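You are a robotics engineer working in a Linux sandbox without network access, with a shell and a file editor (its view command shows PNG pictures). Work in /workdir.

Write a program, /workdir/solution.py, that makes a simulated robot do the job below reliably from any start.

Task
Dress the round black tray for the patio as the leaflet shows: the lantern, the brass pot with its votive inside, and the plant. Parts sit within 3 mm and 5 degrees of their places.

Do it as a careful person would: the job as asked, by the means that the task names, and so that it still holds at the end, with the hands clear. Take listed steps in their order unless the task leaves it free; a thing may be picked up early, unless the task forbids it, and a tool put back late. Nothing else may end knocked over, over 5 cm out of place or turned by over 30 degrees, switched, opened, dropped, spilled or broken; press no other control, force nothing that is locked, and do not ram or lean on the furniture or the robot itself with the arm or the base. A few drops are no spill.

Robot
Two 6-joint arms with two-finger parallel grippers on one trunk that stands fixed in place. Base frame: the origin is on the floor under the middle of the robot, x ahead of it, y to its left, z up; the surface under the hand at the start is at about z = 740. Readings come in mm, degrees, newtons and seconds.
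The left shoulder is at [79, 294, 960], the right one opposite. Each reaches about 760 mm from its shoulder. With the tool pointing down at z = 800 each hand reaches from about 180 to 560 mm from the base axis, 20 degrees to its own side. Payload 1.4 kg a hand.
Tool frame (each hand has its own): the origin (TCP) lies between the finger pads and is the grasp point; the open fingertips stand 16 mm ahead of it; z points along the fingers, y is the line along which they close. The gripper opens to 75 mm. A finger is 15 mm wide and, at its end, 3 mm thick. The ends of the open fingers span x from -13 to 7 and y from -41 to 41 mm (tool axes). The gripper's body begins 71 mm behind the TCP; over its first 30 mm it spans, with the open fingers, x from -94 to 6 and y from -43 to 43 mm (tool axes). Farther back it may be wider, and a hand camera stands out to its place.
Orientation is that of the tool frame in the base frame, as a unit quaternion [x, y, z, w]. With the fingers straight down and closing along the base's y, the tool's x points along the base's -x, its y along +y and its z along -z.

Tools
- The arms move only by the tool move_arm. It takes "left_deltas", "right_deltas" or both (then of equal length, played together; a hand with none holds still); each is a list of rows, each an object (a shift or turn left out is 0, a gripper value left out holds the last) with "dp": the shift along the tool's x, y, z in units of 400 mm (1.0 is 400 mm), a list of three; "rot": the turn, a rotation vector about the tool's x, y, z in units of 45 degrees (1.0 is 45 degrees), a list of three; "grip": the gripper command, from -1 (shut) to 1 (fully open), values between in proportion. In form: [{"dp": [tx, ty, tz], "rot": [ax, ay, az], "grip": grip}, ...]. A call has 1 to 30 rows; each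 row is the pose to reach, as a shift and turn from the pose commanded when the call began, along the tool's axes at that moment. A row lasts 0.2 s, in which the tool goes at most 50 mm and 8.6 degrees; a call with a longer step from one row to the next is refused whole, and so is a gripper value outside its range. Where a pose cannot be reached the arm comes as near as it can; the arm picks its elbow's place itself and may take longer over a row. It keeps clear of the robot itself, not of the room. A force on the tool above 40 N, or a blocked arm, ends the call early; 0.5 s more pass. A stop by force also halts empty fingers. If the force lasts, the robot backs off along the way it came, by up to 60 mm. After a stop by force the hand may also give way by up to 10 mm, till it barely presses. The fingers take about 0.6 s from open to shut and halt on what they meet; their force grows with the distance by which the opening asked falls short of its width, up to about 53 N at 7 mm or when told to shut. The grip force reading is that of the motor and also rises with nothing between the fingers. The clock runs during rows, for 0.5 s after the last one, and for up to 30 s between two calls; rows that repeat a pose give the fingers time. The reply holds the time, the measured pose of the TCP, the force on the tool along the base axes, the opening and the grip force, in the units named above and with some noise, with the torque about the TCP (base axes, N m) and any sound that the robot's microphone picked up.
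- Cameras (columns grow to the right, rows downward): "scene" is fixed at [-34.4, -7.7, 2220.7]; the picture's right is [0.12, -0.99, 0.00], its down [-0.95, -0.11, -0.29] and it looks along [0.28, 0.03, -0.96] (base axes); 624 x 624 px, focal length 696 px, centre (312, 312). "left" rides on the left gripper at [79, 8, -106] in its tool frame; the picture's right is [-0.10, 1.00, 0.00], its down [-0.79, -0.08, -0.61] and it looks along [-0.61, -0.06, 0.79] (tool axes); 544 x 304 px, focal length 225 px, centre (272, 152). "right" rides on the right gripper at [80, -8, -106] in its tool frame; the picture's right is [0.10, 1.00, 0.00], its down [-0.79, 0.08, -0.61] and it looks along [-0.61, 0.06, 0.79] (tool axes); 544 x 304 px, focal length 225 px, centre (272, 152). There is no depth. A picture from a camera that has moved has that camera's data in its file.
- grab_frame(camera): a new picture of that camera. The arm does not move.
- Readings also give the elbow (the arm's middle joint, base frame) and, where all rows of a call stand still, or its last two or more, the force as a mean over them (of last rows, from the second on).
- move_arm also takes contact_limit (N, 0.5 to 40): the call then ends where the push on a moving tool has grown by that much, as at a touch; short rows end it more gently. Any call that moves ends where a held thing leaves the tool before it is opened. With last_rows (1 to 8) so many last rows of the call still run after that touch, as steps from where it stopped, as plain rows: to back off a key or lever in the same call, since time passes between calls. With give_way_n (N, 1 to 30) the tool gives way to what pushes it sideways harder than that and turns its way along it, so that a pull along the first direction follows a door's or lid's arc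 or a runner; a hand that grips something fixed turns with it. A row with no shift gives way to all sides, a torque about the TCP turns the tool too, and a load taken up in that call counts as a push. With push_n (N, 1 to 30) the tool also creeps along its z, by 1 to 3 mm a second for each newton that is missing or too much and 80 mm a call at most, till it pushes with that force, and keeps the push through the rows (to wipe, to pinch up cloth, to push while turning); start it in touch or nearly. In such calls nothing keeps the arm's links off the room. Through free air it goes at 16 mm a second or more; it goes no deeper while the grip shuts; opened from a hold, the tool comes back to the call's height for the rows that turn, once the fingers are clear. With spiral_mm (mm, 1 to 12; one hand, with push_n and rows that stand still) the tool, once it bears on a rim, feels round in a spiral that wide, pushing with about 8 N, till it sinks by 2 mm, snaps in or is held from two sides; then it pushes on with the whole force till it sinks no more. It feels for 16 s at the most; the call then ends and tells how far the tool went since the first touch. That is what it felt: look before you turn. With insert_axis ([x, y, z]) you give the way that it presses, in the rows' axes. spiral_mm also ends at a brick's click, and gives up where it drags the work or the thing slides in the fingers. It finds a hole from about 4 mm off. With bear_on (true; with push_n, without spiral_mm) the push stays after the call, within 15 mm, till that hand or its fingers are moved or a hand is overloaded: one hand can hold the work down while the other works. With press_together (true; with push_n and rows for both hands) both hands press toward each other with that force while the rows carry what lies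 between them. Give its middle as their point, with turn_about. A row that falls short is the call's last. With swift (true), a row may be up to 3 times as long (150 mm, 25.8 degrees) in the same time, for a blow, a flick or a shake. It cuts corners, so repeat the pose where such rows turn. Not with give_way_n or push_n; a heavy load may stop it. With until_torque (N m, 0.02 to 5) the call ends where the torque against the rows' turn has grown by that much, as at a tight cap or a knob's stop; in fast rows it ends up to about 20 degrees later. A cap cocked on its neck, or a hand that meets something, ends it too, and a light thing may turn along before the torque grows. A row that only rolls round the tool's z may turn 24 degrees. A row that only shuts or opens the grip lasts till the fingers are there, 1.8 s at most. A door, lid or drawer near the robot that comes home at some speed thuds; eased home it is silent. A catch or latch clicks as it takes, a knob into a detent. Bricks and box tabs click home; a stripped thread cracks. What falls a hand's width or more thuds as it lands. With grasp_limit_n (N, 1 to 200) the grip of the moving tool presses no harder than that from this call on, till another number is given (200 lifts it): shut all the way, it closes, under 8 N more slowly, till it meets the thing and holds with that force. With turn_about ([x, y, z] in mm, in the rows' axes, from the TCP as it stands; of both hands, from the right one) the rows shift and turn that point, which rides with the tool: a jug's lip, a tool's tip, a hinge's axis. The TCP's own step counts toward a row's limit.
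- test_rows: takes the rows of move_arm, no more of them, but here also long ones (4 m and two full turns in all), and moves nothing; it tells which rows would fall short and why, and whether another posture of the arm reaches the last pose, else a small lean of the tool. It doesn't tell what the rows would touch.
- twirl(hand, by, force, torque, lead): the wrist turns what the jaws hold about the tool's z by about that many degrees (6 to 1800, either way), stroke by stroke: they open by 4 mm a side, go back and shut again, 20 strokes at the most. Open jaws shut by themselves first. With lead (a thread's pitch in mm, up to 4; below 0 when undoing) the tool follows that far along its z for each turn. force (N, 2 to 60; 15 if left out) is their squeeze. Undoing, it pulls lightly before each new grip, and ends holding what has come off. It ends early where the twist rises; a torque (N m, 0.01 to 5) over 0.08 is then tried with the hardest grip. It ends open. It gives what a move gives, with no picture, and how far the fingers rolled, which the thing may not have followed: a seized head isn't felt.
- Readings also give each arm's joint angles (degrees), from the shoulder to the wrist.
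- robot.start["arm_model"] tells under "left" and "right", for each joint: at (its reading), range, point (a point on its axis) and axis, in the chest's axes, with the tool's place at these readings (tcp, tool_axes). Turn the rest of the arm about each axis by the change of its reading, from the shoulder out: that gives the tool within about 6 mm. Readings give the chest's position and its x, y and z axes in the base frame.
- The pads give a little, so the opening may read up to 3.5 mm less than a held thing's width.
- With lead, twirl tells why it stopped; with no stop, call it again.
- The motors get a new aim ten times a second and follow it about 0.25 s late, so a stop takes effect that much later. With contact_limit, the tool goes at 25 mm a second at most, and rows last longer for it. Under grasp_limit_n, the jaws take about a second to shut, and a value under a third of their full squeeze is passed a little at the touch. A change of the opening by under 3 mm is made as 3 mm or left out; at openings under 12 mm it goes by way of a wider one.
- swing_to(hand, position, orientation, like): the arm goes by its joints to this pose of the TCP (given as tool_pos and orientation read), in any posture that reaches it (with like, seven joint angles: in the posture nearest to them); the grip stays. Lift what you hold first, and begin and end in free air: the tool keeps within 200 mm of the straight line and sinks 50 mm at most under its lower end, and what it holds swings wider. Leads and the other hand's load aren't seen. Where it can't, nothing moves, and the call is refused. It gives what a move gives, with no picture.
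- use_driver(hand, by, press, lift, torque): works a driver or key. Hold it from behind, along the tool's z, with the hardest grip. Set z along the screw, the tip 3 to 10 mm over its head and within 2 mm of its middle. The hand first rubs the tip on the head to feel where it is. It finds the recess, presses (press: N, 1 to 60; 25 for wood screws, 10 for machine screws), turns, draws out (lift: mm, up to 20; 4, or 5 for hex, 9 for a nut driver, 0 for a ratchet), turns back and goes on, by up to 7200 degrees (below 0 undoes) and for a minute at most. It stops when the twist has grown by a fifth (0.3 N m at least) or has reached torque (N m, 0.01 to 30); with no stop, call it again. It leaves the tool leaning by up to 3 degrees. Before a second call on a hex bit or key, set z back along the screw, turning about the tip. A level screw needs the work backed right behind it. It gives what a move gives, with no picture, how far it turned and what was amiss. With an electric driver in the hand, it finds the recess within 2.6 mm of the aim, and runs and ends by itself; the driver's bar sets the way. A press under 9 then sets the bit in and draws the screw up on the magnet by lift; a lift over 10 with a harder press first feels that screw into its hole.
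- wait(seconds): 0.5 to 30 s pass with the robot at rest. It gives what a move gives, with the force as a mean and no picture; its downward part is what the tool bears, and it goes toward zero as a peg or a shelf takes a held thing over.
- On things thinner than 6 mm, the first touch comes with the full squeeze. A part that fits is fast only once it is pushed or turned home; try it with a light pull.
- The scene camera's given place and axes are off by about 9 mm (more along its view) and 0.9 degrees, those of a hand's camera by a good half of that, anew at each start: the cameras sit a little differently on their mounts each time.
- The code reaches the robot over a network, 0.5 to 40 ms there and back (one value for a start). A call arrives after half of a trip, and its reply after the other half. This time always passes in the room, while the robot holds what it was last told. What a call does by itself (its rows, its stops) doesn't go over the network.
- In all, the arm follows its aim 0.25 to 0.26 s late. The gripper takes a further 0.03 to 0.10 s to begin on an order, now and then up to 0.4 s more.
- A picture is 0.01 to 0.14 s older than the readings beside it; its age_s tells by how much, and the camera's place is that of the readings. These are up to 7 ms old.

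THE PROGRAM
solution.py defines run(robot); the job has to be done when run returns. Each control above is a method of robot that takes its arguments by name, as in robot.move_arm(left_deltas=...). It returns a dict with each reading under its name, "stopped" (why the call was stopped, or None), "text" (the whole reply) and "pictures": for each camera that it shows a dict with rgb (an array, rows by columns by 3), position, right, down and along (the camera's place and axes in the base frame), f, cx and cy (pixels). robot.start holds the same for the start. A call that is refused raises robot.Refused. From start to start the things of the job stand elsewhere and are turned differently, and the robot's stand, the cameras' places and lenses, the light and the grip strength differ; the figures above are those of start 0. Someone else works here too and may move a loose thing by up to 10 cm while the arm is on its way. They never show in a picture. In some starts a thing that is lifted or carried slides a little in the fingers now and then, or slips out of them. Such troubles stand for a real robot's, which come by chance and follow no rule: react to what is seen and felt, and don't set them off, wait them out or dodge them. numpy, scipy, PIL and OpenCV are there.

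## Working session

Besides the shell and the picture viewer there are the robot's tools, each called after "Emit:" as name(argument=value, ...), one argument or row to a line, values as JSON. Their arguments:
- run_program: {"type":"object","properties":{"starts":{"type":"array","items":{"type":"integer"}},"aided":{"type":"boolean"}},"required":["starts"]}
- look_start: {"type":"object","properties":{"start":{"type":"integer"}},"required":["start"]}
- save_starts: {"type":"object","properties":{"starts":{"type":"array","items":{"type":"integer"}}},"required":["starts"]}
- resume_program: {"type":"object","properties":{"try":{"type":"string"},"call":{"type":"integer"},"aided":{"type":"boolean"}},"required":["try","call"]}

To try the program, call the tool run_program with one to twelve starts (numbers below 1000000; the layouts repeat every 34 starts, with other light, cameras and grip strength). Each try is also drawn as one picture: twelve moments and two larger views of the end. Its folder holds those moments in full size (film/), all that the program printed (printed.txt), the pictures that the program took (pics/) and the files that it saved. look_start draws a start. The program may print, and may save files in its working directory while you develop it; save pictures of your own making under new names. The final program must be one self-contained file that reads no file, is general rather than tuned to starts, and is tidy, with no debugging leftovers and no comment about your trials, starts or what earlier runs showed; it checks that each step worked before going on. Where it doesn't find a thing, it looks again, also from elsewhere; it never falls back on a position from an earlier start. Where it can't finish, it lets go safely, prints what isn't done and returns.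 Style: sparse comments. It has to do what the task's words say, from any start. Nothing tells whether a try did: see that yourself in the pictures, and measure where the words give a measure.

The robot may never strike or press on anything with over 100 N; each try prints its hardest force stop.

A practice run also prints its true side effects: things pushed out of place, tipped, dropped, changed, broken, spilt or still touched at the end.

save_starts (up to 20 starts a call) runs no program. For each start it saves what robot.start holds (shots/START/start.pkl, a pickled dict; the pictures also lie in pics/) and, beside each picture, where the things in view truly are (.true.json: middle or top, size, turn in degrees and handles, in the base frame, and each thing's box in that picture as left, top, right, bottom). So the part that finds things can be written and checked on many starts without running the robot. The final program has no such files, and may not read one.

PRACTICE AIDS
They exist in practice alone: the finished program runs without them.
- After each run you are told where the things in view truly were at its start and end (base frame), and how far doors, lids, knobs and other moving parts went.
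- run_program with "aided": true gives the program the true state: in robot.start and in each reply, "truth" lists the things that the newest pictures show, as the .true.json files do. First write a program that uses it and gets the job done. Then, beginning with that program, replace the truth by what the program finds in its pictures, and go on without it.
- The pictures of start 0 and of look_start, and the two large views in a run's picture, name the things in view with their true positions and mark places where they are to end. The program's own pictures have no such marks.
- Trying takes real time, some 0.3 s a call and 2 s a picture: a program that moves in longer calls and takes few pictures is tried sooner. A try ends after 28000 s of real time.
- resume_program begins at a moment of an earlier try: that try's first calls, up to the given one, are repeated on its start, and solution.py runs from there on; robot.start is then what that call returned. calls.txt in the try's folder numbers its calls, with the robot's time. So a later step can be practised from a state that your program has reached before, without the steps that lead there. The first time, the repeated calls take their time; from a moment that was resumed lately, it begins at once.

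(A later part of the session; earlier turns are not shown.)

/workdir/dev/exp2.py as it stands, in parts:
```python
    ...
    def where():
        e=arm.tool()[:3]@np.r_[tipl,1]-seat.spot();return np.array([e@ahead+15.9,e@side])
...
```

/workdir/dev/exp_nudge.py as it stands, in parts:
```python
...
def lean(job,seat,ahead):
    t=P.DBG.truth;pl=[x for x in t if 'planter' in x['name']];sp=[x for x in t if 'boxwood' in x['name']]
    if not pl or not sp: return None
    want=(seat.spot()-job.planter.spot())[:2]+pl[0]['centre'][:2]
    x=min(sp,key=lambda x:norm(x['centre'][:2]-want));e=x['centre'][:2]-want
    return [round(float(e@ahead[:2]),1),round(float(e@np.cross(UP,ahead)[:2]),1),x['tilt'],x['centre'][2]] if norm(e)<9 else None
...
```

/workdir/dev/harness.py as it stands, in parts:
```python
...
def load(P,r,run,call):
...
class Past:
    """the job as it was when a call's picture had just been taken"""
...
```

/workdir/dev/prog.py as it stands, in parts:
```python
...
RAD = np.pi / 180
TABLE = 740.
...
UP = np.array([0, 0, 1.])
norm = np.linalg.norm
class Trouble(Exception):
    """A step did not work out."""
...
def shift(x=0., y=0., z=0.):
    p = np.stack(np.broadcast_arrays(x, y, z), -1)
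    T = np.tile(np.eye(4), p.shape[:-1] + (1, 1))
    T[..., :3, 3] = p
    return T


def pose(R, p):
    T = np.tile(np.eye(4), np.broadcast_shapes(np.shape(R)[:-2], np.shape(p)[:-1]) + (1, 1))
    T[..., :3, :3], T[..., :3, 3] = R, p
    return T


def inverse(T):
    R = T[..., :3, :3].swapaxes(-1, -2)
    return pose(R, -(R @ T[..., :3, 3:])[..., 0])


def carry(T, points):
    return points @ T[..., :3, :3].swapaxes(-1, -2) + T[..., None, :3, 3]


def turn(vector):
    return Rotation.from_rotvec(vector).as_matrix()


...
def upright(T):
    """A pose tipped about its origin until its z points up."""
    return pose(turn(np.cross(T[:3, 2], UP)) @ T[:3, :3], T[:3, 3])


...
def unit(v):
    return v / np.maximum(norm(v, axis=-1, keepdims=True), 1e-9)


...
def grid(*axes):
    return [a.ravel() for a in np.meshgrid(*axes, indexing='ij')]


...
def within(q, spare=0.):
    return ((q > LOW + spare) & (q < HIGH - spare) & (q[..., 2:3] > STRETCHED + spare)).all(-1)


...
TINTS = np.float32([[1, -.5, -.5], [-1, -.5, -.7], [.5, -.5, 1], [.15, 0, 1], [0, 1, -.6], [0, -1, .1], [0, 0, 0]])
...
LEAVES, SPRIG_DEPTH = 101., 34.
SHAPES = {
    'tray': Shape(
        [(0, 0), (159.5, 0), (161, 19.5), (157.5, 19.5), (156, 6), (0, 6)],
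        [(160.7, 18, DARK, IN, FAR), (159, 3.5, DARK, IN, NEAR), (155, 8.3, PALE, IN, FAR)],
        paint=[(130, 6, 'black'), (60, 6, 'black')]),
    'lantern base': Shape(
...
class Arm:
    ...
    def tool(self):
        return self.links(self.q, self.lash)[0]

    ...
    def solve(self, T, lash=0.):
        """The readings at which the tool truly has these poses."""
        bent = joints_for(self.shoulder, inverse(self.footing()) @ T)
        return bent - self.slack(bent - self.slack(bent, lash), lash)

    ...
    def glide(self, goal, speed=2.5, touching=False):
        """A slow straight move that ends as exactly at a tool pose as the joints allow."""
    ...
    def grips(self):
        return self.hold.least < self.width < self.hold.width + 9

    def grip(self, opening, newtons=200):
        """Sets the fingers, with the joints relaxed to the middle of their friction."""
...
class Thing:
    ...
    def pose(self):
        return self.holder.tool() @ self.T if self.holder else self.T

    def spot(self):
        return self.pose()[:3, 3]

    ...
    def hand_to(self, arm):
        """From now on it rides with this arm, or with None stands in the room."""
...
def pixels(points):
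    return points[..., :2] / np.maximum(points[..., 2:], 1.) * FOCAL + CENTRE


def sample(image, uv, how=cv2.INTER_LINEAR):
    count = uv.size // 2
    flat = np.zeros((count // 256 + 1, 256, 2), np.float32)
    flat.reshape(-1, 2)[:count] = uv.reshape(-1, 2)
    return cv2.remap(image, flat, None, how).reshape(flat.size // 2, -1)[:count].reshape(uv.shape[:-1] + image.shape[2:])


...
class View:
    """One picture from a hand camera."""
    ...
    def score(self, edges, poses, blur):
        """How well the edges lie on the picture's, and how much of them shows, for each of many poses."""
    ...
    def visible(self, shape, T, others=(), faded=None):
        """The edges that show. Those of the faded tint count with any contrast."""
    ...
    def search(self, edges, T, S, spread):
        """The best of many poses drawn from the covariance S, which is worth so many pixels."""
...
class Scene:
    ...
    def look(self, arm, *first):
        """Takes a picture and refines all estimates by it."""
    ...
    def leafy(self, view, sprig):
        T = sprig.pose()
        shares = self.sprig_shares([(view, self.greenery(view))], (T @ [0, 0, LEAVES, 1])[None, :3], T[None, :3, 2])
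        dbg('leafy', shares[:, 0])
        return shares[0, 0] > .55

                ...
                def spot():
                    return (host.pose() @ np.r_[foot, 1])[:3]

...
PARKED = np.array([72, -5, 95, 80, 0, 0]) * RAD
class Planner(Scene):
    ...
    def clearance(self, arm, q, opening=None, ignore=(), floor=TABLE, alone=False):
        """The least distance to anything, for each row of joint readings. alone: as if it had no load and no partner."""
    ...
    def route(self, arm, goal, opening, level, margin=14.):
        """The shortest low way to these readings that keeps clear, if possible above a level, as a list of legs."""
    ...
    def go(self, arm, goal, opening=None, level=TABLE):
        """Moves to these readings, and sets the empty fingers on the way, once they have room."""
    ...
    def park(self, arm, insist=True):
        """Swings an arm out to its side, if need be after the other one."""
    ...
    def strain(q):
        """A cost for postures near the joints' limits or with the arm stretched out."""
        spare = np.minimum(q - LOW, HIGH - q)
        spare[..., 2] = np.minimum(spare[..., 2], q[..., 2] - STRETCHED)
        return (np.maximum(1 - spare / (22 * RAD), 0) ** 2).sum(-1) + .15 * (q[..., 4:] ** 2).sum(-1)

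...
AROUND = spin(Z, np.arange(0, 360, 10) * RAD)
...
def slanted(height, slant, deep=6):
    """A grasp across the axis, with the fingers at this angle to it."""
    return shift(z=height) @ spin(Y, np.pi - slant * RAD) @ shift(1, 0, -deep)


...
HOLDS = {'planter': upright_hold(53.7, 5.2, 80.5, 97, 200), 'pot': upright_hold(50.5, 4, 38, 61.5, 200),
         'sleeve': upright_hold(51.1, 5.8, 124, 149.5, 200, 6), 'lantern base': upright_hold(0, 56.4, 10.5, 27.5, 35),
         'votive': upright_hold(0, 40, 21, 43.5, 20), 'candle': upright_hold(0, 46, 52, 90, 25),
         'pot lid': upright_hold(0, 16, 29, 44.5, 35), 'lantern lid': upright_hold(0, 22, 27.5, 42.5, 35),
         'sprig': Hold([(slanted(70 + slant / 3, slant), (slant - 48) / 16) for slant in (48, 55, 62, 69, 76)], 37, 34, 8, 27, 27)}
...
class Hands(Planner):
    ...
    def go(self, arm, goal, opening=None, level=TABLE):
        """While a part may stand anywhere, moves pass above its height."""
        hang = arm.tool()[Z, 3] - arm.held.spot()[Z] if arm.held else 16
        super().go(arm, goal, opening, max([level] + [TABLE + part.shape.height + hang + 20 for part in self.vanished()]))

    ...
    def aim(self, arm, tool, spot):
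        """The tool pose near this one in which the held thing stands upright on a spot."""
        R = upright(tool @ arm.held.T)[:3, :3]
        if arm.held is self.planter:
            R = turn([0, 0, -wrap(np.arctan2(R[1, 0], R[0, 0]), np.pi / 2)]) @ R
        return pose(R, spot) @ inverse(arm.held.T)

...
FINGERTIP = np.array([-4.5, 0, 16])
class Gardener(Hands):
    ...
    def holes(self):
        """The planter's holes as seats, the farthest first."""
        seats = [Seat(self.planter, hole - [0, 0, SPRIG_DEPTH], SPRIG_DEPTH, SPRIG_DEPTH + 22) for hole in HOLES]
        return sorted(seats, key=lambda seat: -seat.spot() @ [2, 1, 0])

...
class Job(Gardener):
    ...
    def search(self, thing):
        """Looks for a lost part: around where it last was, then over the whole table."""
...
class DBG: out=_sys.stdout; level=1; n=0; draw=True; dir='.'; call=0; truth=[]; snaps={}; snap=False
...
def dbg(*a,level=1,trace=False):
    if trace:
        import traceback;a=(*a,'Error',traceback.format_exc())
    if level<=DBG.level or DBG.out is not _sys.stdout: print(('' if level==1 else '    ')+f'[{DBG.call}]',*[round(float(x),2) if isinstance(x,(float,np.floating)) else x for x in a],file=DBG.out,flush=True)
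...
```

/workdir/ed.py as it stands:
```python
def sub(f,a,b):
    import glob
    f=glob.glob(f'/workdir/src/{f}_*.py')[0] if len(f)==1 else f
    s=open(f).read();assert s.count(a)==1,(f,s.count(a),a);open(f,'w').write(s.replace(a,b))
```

```bash
cd /workdir && cat > t184.py <<'EOF'
import sys,pickle,glob;sys.path.insert(0,'dev')
import numpy as np,cv2,prog as P
from prog import *
np.set_printoptions(precision=2,suppress=True,linewidth=200)
class A:
    def __init__(s,c): s.c=c
    def camera(s): return s.c
g=np.array(grid(np.arange(-4,4.01,.25),np.arange(-4,4.01,.25))).T;g=g[norm(g,axis=1)<4]   # offsets of the middle, mm
def leans(foot): return shift(*foot+[0,0,17])@pose(turn(np.c_[-g[:,1],g[:,0],0*g[:,0]]/52),np.zeros((len(g),3)))@shift(z=-17)
P.TINTS=np.vstack([P.TINTS,np.float32([[-.3,-1,.1],[-.15,-.5,.05],[-.075,-.25,.025]])])
out=[]
for f in sorted(glob.glob(sys.argv[1] if len(sys.argv)>1 else 'tmp/lean_052*')):
    for i,d in enumerate(pickle.load(open(f,'rb'))):
        good=sorted([v for v in d['views'] if v['fit'] and v['fit'][1]>.5],key=lambda v:v['angle'])
        if not d['true'] or not good or good[-1]['angle']-good[0]['angle']<40: continue
        r={}
        for v in good[0],good[-1]:
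            view=View(v['rgb'],A(v['camera']));view.free,view.depth=v['free'],v['depth'];back=inverse(v['camera'])
            foot=(v['planter']@np.r_[d['offset'],1])[:3];T=back@shift(*foot);L=back@leans(foot)
            edges=view.visible(SHAPES['sprig'],T,[(SHAPES[n],back@p) for n,p in v['others']]);edges=edges[edges[:,2]>35]
            for tint in 7,8,9:
                e=edges.copy();e[:,6]=tint;r[f'score{tint}']=r.get(f'score{tint}',0)+view.score(e,L,.5)[0]
            eye=v['camera'][:3,3];across=unit(np.cross(UP,eye-foot));im=view.lab@P.TINTS[7]
            for lo,hi in (44,54),(46,55),(47,57):
                axis=carry(leans(foot),np.outer(np.arange(lo,hi+.1),UP))
                for a,b in (2.9,4.1),(2.7,4.5),(2.4,4.8):
                    c=[sample(im,pixels(carry(back,(axis+s*across).reshape(-1,3))),cv2.INTER_CUBIC).reshape(len(g),-1) for s in(a,b,-a,-b)]
                    k=f'raw {lo} {a}';r[k]=r.get(k,0)+(c[0]-c[1]+c[2]-c[3]).mean(1)
                    k=f'tanh {lo} {a}';r[k]=r.get(k,0)+(np.tanh((c[0]-c[1])/10)+np.tanh((c[2]-c[3])/10)).mean(1)
        out.append((d['true'],r,good[-1]['angle']-good[0]['angle']))
t=np.array([o[0] for o in out]);tl=t[:,2]
for k in out[0][1]:
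    for power in 99,20,8:
        est=[]
        for _,r,_ in out:
            w=np.maximum(r[k]/r[k].max(),0)**power;est.append(w@g/w.sum())
        est=np.array(est);m=norm(est,axis=1);e=norm(est-t[:,:2],axis=1);deg=m/52/RAD
        print(f'{k:12s} p{power:2d} rms {np.sqrt((e**2).mean()):.2f} tiltrms {np.sqrt(((deg-tl)**2).mean()):.2f} mean by tilt',np.array([m[tl==a].mean() for a in range(5)]),'flag>1.9',np.array([(m[tl==a]>1.9).mean() for a in range(5)]))
print(len(out),np.bincount(tl.astype(int)),np.unique([o[2] for o in out],return_counts=True))
EOF
OMP_NUM_THREADS=1 python t184.py | grep -v "p99" | cut -c1-150
```

```text
score7       p20 rms 0.92 tiltrms 0.81 mean by tilt [1.14 1.33 1.79 2.49 2.89] flag>1.9 [0.   0.22 0.4  0.91 1.  ]
score7       p 8 rms 0.94 tiltrms 0.83 mean by tilt [1.05 1.22 1.63 2.37 2.64] flag>1.9 [0.   0.11 0.27 0.91 1.  ]
score8       p20 rms 1.01 tiltrms 0.81 mean by tilt [1.08 1.43 1.79 2.51 2.92] flag>1.9 [0.   0.33 0.33 0.95 1.  ]
score8       p 8 rms 0.99 tiltrms 0.85 mean by tilt [1.03 1.28 1.63 2.37 2.61] flag>1.9 [0.   0.11 0.33 0.95 1.  ]
score9       p20 rms 1.09 tiltrms 0.86 mean by tilt [1.12 1.44 1.88 2.51 2.84] flag>1.9 [0.09 0.33 0.4  0.95 0.89]
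score9       p 8 rms 1.09 tiltrms 0.93 mean by tilt [1.08 1.29 1.7  2.34 2.42] flag>1.9 [0.   0.22 0.33 0.91 0.89]
raw 44 2.9   p20 rms 0.97 tiltrms 0.85 mean by tilt [1.23 1.41 1.95 2.49 2.83] flag>1.9 [0.18 0.22 0.6  0.91 1.  ]
raw 44 2.9   p 8 rms 0.97 tiltrms 0.85 mean by tilt [1.1  1.31 1.78 2.34 2.52] flag>1.9 [0.   0.   0.4  0.91 0.89]
tanh 44 2.9  p20 rms 0.98 tiltrms 0.86 mean by tilt [1.25 1.43 1.96 2.49 2.83] flag>1.9 [0.18 0.22 0.6  0.91 1.  ]
tanh 44 2.9  p 8 rms 0.97 tiltrms 0.86 mean by tilt [1.11 1.32 1.78 2.33 2.52] flag>1.9 [0.   0.   0.4  0.91 0.89]
raw 44 2.7   p20 rms 0.96 tiltrms 0.87 mean by tilt [1.28 1.48 1.93 2.49 2.83] flag>1.9 [0.18 0.22 0.6  0.91 1.  ]
raw 44 2.7   p 8 rms 0.96 tiltrms 0.87 mean by tilt [1.11 1.35 1.76 2.31 2.48] flag>1.9 [0.   0.   0.4  0.91 0.89]
tanh 44 2.7  p20 rms 0.97 tiltrms 0.88 mean by tilt [1.32 1.5  1.94 2.49 2.82] flag>1.9 [0.18 0.33 0.6  0.91 1.  ]
tanh 44 2.7  p 8 rms 0.97 tiltrms 0.87 mean by tilt [1.13 1.35 1.76 2.3  2.47] flag>1.9 [0.   0.   0.4  0.91 0.89]
raw 44 2.4   p20 rms 0.97 tiltrms 0.89 mean by tilt [1.32 1.51 1.91 2.48 2.77] flag>1.9 [0.09 0.22 0.67 0.91 1.  ]
raw 44 2.4   p 8 rms 0.97 tiltrms 0.88 mean by tilt [1.08 1.31 1.7  2.24 2.39] flag>1.9 [0.   0.   0.33 0.91 0.89]
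tanh 44 2.4  p20 rms 0.99 tiltrms 0.91 mean by tilt [1.36 1.53 1.92 2.47 2.74] flag>1.9 [0.18 0.22 0.67 0.91 1.  ]
tanh 44 2.4  p 8 rms 0.98 tiltrms 0.90 mean by tilt [1.09 1.31 1.69 2.22 2.36] flag>1.9 [0.   0.   0.33 0.91 0.89]
raw 46 2.9   p20 rms 0.94 tiltrms 0.82 mean by tilt [1.19 1.31 1.87 2.52 2.86] flag>1.9 [0.09 0.22 0.47 1.   1.  ]
raw 46 2.9   p 8 rms 0.95 tiltrms 0.82 mean by tilt [1.06 1.16 1.67 2.38 2.59] flag>1.9 [0.   0.   0.33 0.91 1.  ]
tanh 46 2.9  p20 rms 0.94 tiltrms 0.82 mean by tilt [1.21 1.33 1.88 2.52 2.86] flag>1.9 [0.09 0.22 0.47 1.   1.  ]
tanh 46 2.9  p 8 rms 0.94 tiltrms 0.82 mean by tilt [1.07 1.17 1.67 2.38 2.59] flag>1.9 [0.   0.   0.33 0.91 1.  ]
raw 46 2.7   p20 rms 0.93 tiltrms 0.82 mean by tilt [1.21 1.33 1.83 2.53 2.87] flag>1.9 [0.09 0.22 0.47 0.95 1.  ]
raw 46 2.7   p 8 rms 0.94 tiltrms 0.83 mean by tilt [1.05 1.17 1.66 2.36 2.56] flag>1.9 [0.   0.   0.33 0.91 0.89]
tanh 46 2.7  p20 rms 0.93 tiltrms 0.82 mean by tilt [1.23 1.34 1.83 2.52 2.86] flag>1.9 [0.09 0.22 0.47 0.95 1.  ]
tanh 46 2.7  p 8 rms 0.93 tiltrms 0.83 mean by tilt [1.06 1.17 1.65 2.35 2.55] flag>1.9 [0.   0.   0.33 0.91 0.89]
raw 46 2.4   p20 rms 0.95 tiltrms 0.81 mean by tilt [1.21 1.32 1.81 2.52 2.83] flag>1.9 [0.09 0.11 0.47 0.91 1.  ]
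raw 46 2.4   p 8 rms 0.95 tiltrms 0.84 mean by tilt [1.01 1.14 1.58 2.3  2.47] flag>1.9 [0.   0.   0.27 0.86 0.89]
tanh 46 2.4  p20 rms 0.94 tiltrms 0.82 mean by tilt [1.22 1.33 1.79 2.51 2.81] flag>1.9 [0.09 0.11 0.47 0.91 1.  ]
tanh 46 2.4  p 8 rms 0.95 tiltrms 0.85 mean by tilt [1.   1.13 1.56 2.27 2.45] flag>1.9 [0.   0.   0.27 0.91 0.89]
raw 47 2.9   p20 rms 0.96 tiltrms 0.81 mean by tilt [1.19 1.27 1.84 2.52 2.87] flag>1.9 [0.09 0.22 0.33 0.95 1.  ]
raw 47 2.9   p 8 rms 0.93 tiltrms 0.80 mean by tilt [1.   1.13 1.6  2.39 2.61] flag>1.9 [0.   0.   0.33 0.95 1.  ]
tanh 47 2.9  p20 rms 0.95 tiltrms 0.81 mean by tilt [1.2  1.27 1.84 2.52 2.88] flag>1.9 [0.09 0.22 0.33 0.95 1.  ]
tanh 47 2.9  p 8 rms 0.93 tiltrms 0.80 mean by tilt [1.   1.12 1.6  2.38 2.61] flag>1.9 [0.   0.   0.33 0.95 1.  ]
raw 47 2.7   p20 rms 0.98 tiltrms 0.80 mean by tilt [1.19 1.26 1.87 2.53 2.9 ] flag>1.9 [0.09 0.22 0.47 0.95 1.  ]
raw 47 2.7   p 8 rms 0.92 tiltrms 0.79 mean by tilt [0.98 1.14 1.59 2.36 2.59] flag>1.9 [0.   0.   0.33 0.95 1.  ]
tanh 47 2.7  p20 rms 0.98 tiltrms 0.80 mean by tilt [1.19 1.24 1.86 2.53 2.89] flag>1.9 [0.09 0.11 0.47 0.95 1.  ]
tanh 47 2.7  p 8 rms 0.92 tiltrms 0.79 mean by tilt [0.97 1.13 1.58 2.35 2.58] flag>1.9 [0.   0.   0.33 0.95 1.  ]
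raw 47 2.4   p20 rms 0.98 tiltrms 0.78 mean by tilt [1.15 1.3  1.84 2.53 2.88] flag>1.9 [0.09 0.11 0.4  0.95 1.  ]
raw 47 2.4   p 8 rms 0.94 tiltrms 0.81 mean by tilt [0.93 1.13 1.5  2.31 2.52] flag>1.9 [0.   0.   0.27 0.86 0.89]
tanh 47 2.4  p20 rms 0.97 tiltrms 0.77 mean by tilt [1.14 1.28 1.82 2.52 2.86] flag>1.9 [0.09 0.11 0.47 0.95 1.  ]
tanh 47 2.4  p 8 rms 0.94 tiltrms 0.82 mean by tilt [0.91 1.1  1.48 2.29 2.5 ] flag>1.9 [0.   0.   0.27 0.91 0.89]
66 [11  9 15 22  9] (array([40, 60, 80]), array([12, 18, 36]))
```

```bash
cd /workdir && grep -n "^def pose" -A8 src/a_geom.py; grep -n "^def grid" -A4 src/a_geom.py; grep -n "^def wrap" -A3 src/a_geom.py; grep -n "^def carry" -A4 src/a_geom.py;  grep -n "^def within" -A4 src/*.py; sed -n 1,41p src/g_hands.py; grep -n "def ready_sprig" -A40 src/i_job.py; cat ed.py
```

```text
46:def pose(R, p):
47-    T = np.tile(np.eye(4), np.broadcast_shapes(np.shape(R)[:-2], np.shape(p)[:-1]) + (1, 1))
48-    T[..., :3, :3], T[..., :3, 3] = R, p
49-    return T
50-
51-
52-def inverse(T):
53-    R = T[..., :3, :3].swapaxes(-1, -2)
54-    return pose(R, -(R @ T[..., :3, 3:])[..., 0])
110:def grid(*axes):
111-    return [a.ravel() for a in np.meshgrid(*axes, indexing='ij')]
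112-
113-
114-# ---------------------------------------------------------------- kinematics
102:def wrap(angle, period=2 * np.pi):
103-    return (angle + period / 2) % period - period / 2
104-
105-
57:def carry(T, points):
58-    return points @ T[..., :3, :3].swapaxes(-1, -2) + T[..., None, :3, 3]
59-
60-
61-def turn(vector):
src/a_geom.py:153:def within(q, spare=0.):
src/a_geom.py-154-    return ((q > LOW + spare) & (q < HIGH - spare) & (q[..., 2:3] > STRETCHED + spare)).all(-1)
src/a_geom.py-155-
src/a_geom.py-156-
src/a_geom.py-157-def load_lever(points, axes, spot):


# ---------------------------------------------------------------- handling

AROUND = spin(Z, np.arange(0, 360, 10) * RAD)


class Hold:
    """A way to hold a thing: tool poses in its frame, each with a cost, to be turned about its axis."""

    def __init__(self, grasps, width, depth, newtons, least=None, spare=26):
        self.grasps, self.width, self.depth, self.newtons = grasps, width, depth, newtons
        self.least, self.opening = least or max(width - 6, 1), min(width + spare, OPEN)


def upright_hold(wall, width, tips, top, newtons, blind=0.):
    """By a wall of this radius, or with 0 across the middle, from the height of the tips up to the top.

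    blind: the cost of the flattest grasps, if they leave little of the thing in the camera's view.
    """
    grasps = []
    for pitch, side in itertools.product(np.array([-35, -25, -15, 0, 8, 16, 24, 32, 40, 48]) * RAD, (1, -1) if wall else (0,)):
        T = spin(Y, np.pi - pitch)
        pad = carry(T, subdivide(FINGER[:7] * [1, 0, 1], 1))
        lift = tips - pad[:, Z].min()
        inside = pad[pad[:, Z] + lift < top, X]
        middle = (inside.min() + inside.max()) / 2 + .37 * (top - tips) * max(pitch, 0) if wall else carry(T, np.array([[-1., 0, 7]]))[0, X]
        grasps.append((shift(-middle, side * wall, lift) @ T, ((pitch - 13 * RAD) / (30 * RAD)) ** 2 + blind * (pitch > 36 * RAD)))
    return Hold(grasps, width, top - tips, newtons)


def slanted(height, slant, deep=6):
    """A grasp across the axis, with the fingers at this angle to it."""
    return shift(z=height) @ spin(Y, np.pi - slant * RAD) @ shift(1, 0, -deep)


def lying_hold(height, width, newtons):
    slants = 42, 48, 54, 62, 75, 90, 110, 126, 135
    return Hold([(slanted(height, side * slant, 7), 0) for slant in slants for side in (1, -1)], width, 30, newtons, spare=22)


262:    def ready_sprig(self, arm, seat):
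263-        """A sprig that lies well for planting. If none does, one is laid out anew.
264-
265-        Those that stand in the block come last: pulling at them may jolt others off it.
266-        """
267-        for turns_left in (2, 1, 0):
268-            if any(sprig.T is None or sprig.missed for sprig in self.loose_sprigs()):
269-                self.spot_sprigs()
270-            loose = [sprig for sprig in self.loose_sprigs() if sprig.T is not None]
271-            if not loose:
272-                raise Trouble('no more sprigs were found')
273-            for sprig in filter(seat.holds, loose):
274-                return sprig
275-            loose = [sprig for sprig in loose if sprig.tilt() > 8 * RAD or self.setbacks > 3] or loose
276-            cost, sprig = min(((self.choose(sprig, seat, [arm])[0], sprig) for sprig in loose), key=lambda option: option[0])
277-            if cost < 15 - 4 * turns_left + self.setbacks or not turns_left:
278-                break
279-            better, other = min(((self.rearrangement(arm, sprig)[0], sprig) for sprig in loose), key=lambda option: option[0])
280-            if not np.isfinite(better) or better > cost + 4:
281-                break
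282-            self.inspect(other)
283-            _, hold, grasp = self.rearrangement(arm, other)
284-            dbg('rearrange', better, hold and hold.width, hold is ASKEW)
285-            if hold:
286-                self.take(arm, other, hold, grasp)
287-                self.lay_down(arm)
288-                self.inspect(other, times=1)
289-        return sprig
290-
291-    def fit_sprig(self, seat):
292-        arm, views = self.right, []
293-        sprig = self.ready_sprig(arm, seat)
294-        if not seat.holds(sprig):
295-            self.inspect(sprig)
296-            grasp = self.choose(sprig, seat, [arm])[2]
297-            if grasp is None:
298-                raise Trouble('no sprig is within reach')
299-            self.take(arm, sprig, HOLDS['sprig'], grasp)
300-            views.append(self.plant(arm, seat))
301-        if not (self.shows_planted(sprig, views) and seat.holds(sprig)):
302-            sprig.missed = 1
def sub(f,a,b):
    import glob
    f=glob.glob(f'/workdir/src/{f}_*.py')[0] if len(f)==1 else f
    s=open(f).read();assert s.count(a)==1,(f,s.count(a),a);open(f,'w').write(s.replace(a,b))
```

```bash
cd /workdir && python - <<'EOF'
import re,glob,numpy as np
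v=[]
for f in glob.glob('runs/0[45][90]_start*/log.txt'):
    t=open(f).read()
    for m in re.finditer(r'\] release',t):
        x=re.search(r'leafy \[\s*([-\d.]+)',t[m.end():])
        if x: v.append(float(x.group(1)))
print(len(v),np.sort(v)[:12])
EOF
grep -n "def let_go" -A22 src/g_hands.py; grep -n "def put_down" -A14 src/*.py | cut -d- -f3-
```

```text
115 [0.63 0.63 0.66 0.66 0.7  0.7  0.71 0.71 0.72 0.72 0.73 0.73]
335:    def let_go(self, arm):
336-        """Opens the fingers and draws them clear."""
337-        thing, hold = arm.held, arm.hold
338-        if thing:
339-            thing.hand_to(None)
340-        arm.grip(min(hold.width + 13, OPEN) if thing else hold.opening)
341-        if thing:
342-            thing.loosen(1.5, 1.5)
343-        arm.hold = None
344-        arm.glide(self.backed(arm.tool(), hold.depth + 12, self.way_in(thing) if thing else UP), 4.)
345-
346-    def sink(self, arm):
347-        """Lowers the held thing straight down, as far as there is room."""
348-        tools = shift(z=-np.arange(0, 240, 1.5)) @ arm.tool()
349-        q = arm.solve(tools)
350-        free = within(q, -RAD) & (self.clearance(arm, np.nan_to_num(q)) > -1)
351-        arm.glide(tools[max(free.argmin() - 1, 0)], touching=True)
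352-
353-    def free_spots(self, arm, thing, avoid=None):
354-        """Places on the table where a part has room to stand, the best first."""
355-        x, y = grid(np.arange(-60, 260, 40.), arm.side * np.arange(230, 480, 40.))
356-        spots = self.tray.spot() + np.c_[x, y, 0 * x]
357-        room = np.min([shape.distance(carry(inverse(T), spots + [0, 0, 10])) for shape, T in self.solids([thing])], 0) - thing.shape.radius
src/g_hands.py:436:    def put_down(self, arm, avoid=None):
        if self.headroom(arm.held) > 10:
            arm.glide(shift(z=self.headroom(arm.held)) @ arm.tool(), 3., touching=True)
        if arm.held not in self.sprigs and self.set_aside(arm, avoid):
            return
        if arm.held.name not in TURNING:
            raise Trouble(f'there is no free place for the {arm.held.name}')
        self.lay_down(arm)
```

```bash
cd /workdir && python - <<'EOF'
from ed import sub
sub('h','''FINGERTIP = np.array([-4.5, 0, 16])

''','''FINGERTIP = np.array([-4.5, 0, 16])
STEM_TINT = np.float32([-.3, -1, .1])
LEANS = np.array([(x, y, 0) for x, y in itertools.product(np.arange(-4.5, 4.6, .25), repeat=2) if np.hypot(x, y) < 4.4]) * RAD


def tipped(seat, lean):
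    """The motion by which a sprig comes to lean in its hole."""
    pivot = seat.spot() + [0, 0, SPRIG_DEPTH / 2]
    return pose(turn(lean), pivot) @ shift(*-pivot)

''')
sub('h','''        self.leave_upright(arm, seat, self.aim(arm, tool, seat.spot()))
        view = self.look(watcher, self.planter, sprig)
        self.park(watcher)
        return view

    def leave_upright(self, arm, seat, tool):
        """A sprig may tip to any side in its hole. So it is let go leaning toward the hand, and then nudged upright."""
        sprig, ahead, drift = arm.held, unit(tool[:3, 2] * [1, 1, 0]), np.zeros(3)

        def fork(depth):
            """The tool pose in which the half-shut fingertips are this deep in the leaves of an upright sprig."""
            return pose(tool[:3, :3], seat.spot() + [0, 0, 108] + (depth - 16) * ahead) @ shift(*-FINGERTIP)

        pivot = seat.spot() + [0, 0, SPRIG_DEPTH / 2]
        with contextlib.suppress(Trouble):
            arm.glide(pose(turn(3.3 * RAD * np.cross(ahead, UP)), pivot) @ shift(*-pivot - [0, 0, .5]) @ tool, touching=True)
''','''        grasp = self.aim(arm, tool, np.zeros(3))
        self.leave_upright(arm, seat, grasp)
        view = self.look(watcher, self.planter, sprig)
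        self.park(watcher)
        for _ in range(2 * self.leafy(view, sprig)):
            if norm(lean := self.lean(arm, seat)) < 2.1 * RAD:
                break
            self.take_again(arm, sprig, seat, grasp, lean)
            self.leave_upright(arm, seat, grasp)
        return view

    def leave_upright(self, arm, seat, grasp):
        """A sprig may tip to any side in its hole. So it is let go leaning toward the hand, and then nudged upright."""
        sprig, ahead, drift = arm.held, unit(grasp[:3, 2] * [1, 1, 0]), np.zeros(3)

        def fork(depth):
            """The tool pose in which the half-shut fingertips are this deep in the leaves of an upright sprig."""
            return pose(grasp[:3, :3], seat.spot() + [0, 0, 108] + (depth - 16) * ahead) @ shift(*-FINGERTIP)

        with contextlib.suppress(Trouble):
            arm.glide(tipped(seat, 3.3 * RAD * np.cross(ahead, UP)) @ shift(*seat.spot() - [0, 0, .5]) @ grasp, touching=True)
''')
sub('h','''    def shows_planted(self, sprig, views):''','''    def lean(self, arm, seat):
        """How a planted sprig leans, by the edges of its stem as seen from two sides."""
        q = arm.solve(shift(*seat.spot()) @ AROUND @ slanted(86, 48) @ shift(z=-48))
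        free = within(q, 2 * RAD) & (self.clearance(arm, np.nan_to_num(q), 50) > 8)
        cost = np.where(free, self.strain(q) + norm(q - arm.q, axis=1), np.inf)
        first, apart = grid(np.arange(len(q)), np.arange(4, 9))
        pairs = np.c_[first, (first + apart) % len(q)]
        pair = pairs[np.argmin(cost[pairs].sum(1) - apart)]
        if not free[pair].all():
            raise Trouble('the stem cannot be seen from two sides')
        contrast = 0
        for goal in q[pair]:
            self.go(arm, goal)
            view = self.look(arm, self.planter)
            stems = carry(tipped(seat, LEANS), seat.spot() + np.outer(np.arange(47, 58), UP))
            flanks = np.outer([2.9, -2.9, 4.1, -4.1], unit(np.cross(UP, view.camera[:3, 3] - seat.spot())))
            uv = pixels(carry(inverse(view.camera), stems[:, :, None] + flanks))
            contrast += sample(view.lab @ STEM_TINT, uv, cv2.INTER_CUBIC).mean(1) @ [1, 1, -1, -1]
        dbg('lean', np.average(LEANS, 0, np.maximum(contrast, .01) ** 8)[[1, 0]] * [52, -52], 'contrast', contrast.max(), 'pair', pair)
        return np.average(LEANS, 0, np.maximum(contrast, .01) ** 8)

    def take_again(self, arm, sprig, seat, grasp, lean):
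        """Grips a planted sprig just as it leans, so that it does not lever the planter aside."""
        def goal(back):
            return tipped(seat, lean) @ shift(*seat.spot()) @ grasp @ shift(z=-back)

        self.go(arm, arm.solve(goal(40)), 50)
        arm.hold = HOLDS['sprig']
        for back in 12, 0:
            self.look(arm, self.planter)
            arm.glide(goal(back), 3.)
        arm.grip(0, arm.hold.newtons)
        dbg('regrip', arm.width)
        if not arm.grips():
            raise Trouble('the sprig is not in the fingers')
        sprig.hand_to(arm)

    def shows_planted(self, sprig, views):''')
EOF
grep -n "def leafy" -A5 src/e_scene.py; python build.py dev && cat dev/full.py && cat > t185.py <<'EOF'
# offline: lean() view choice on snapshots right after planting, in full dev runs
import sys,glob,re,pickle,time;sys.path.insert(0,'dev')
import numpy as np,prog as P,harness as H
from prog import *
P.DBG.out=sys.stdout;P.DBG.snap=False
for run in sys.argv[1:]:
    past=H.Past(run);txt=open(past.dir+'/log.txt').read();o=[]
    for c in map(int,re.findall(r'\[(\d+)\] release',txt)):
        c=min(k for k in past.snaps if k>c and past.log[k][1]['camera']=='left');job,arm,first=past.at(c);sprig=first[1]
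        seat=min(job.holes(),key=lambda s:norm(s.spot()-sprig.spot()));job.left.q=PARKED*[job.left.side,1,1,1,1,1];arm=job.right
        q = arm.solve(shift(*seat.spot()) @ AROUND @ slanted(86, 48) @ shift(z=-48))
        free = within(q, 2 * RAD) & (job.clearance(arm, np.nan_to_num(q), 50) > 8)
        cost = np.where(free, job.strain(q) + norm(q - arm.q, axis=1), np.inf)
        first, apart = grid(np.arange(len(q)), np.arange(4, 9))
        pairs = np.c_[first, (first + apart) % len(q)]
        pair = pairs[np.argmin(cost[pairs].sum(1) - apart)]
        legs=[];q0=arm.q
        for g in q[pair]:
            try: r=job.route(arm,g,None,TABLE);legs.append(len(r));arm.q=g
            except Trouble: legs.append('X')
        o.append(f'{pair} free {free.sum()} {"" if free[pair].all() else "NONE"} legs {legs}')
    print(run,' | '.join(o))
EOF
OMP_NUM_THREADS=1 python t185.py 050_start612 050_start613 050_start614 050_start615 050_start617 050_start619 050_start620 049_start453 049_start452 049_start456 049_start454
```

```text
310:    def leafy(self, view, sprig):
311-        T = sprig.pose()
312-        shares = self.sprig_shares([(view, self.greenery(view))], (T @ [0, 0, LEAVES, 1])[None, :3], T[None, :3, 2])
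313-        dbg('leafy', shares[:, 0])
314-        return shares[0, 0] > .55
315-
import sys; sys.path.insert(0,'/workdir/dev')
import prog as P, harness as H
def run(robot):
    H.harness(robot,P,P.run)
050_start612 [0 8] free 17  legs [1, 3] | [0 8] free 14  legs [3, 3] | [33  5] free 7  legs [3, 3] | [ 3 10] free 8  legs [1, 3]
050_start613 [35  7] free 14  legs [1, 3] | [35  7] free 12  legs [3, 3] | [0 8] free 13  legs [1, 3] | [35  7] free 12  legs [3, 3]
050_start614 [35  7] free 17  legs [1, 3] | [0 8] free 13  legs [3, 3] | [33  5] free 8  legs [3, 3] | [ 3 10] free 8  legs [1, 3]
050_start615 [0 8] free 15  legs [2, 3] | [35  7] free 13  legs [3, 3] | [0 8] free 12  legs [1, 3] | [0 8] free 12  legs [1, 3]
050_start617 [0 8] free 15  legs [1, 3] | [35  7] free 13  legs [3, 3] | [0 8] free 12  legs [1, 3] | [0 8] free 12  legs [1, 3]
050_start619 [1 9] free 14  legs [1, 3] | [1 9] free 13  legs [3, 3] | [0 8] free 11  legs [1, 3] | [1 9] free 12  legs [1, 3]
050_start620 [0 8] free 16  legs [1, 3] | [0 8] free 14  legs [3, 3] | [33  5] free 7  legs [4, 4] | [ 3 10] free 8  legs [1, 3]
049_start453 [35  7] free 17  legs [1, 3] | [35  7] free 12  legs [3, 3] | [34  6] free 11  legs [3, 3] | [ 2 10] free 9  legs [1, 3]
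049_start452 [35  7] free 16  legs [1, 3] | [35  7] free 12  legs [3, 3] | [35  7] free 14  legs [1, 3] | [35  7] free 11  legs [2, 3]
049_start456 [35  7] free 17  legs [1, 3] | [35  7] free 13  legs [3, 3] | [0 8] free 13  legs [1, 3] | [35  7] free 12  legs [2, 3]
049_start454 [0 8] free 12  legs [1, 3] | [0 8] free 12  legs [3, 3] | [0 8] free 11  legs [1, 3]
```

```bash
cd /workdir && cp -r src tmp/src_053
```

```text
(no output)
```

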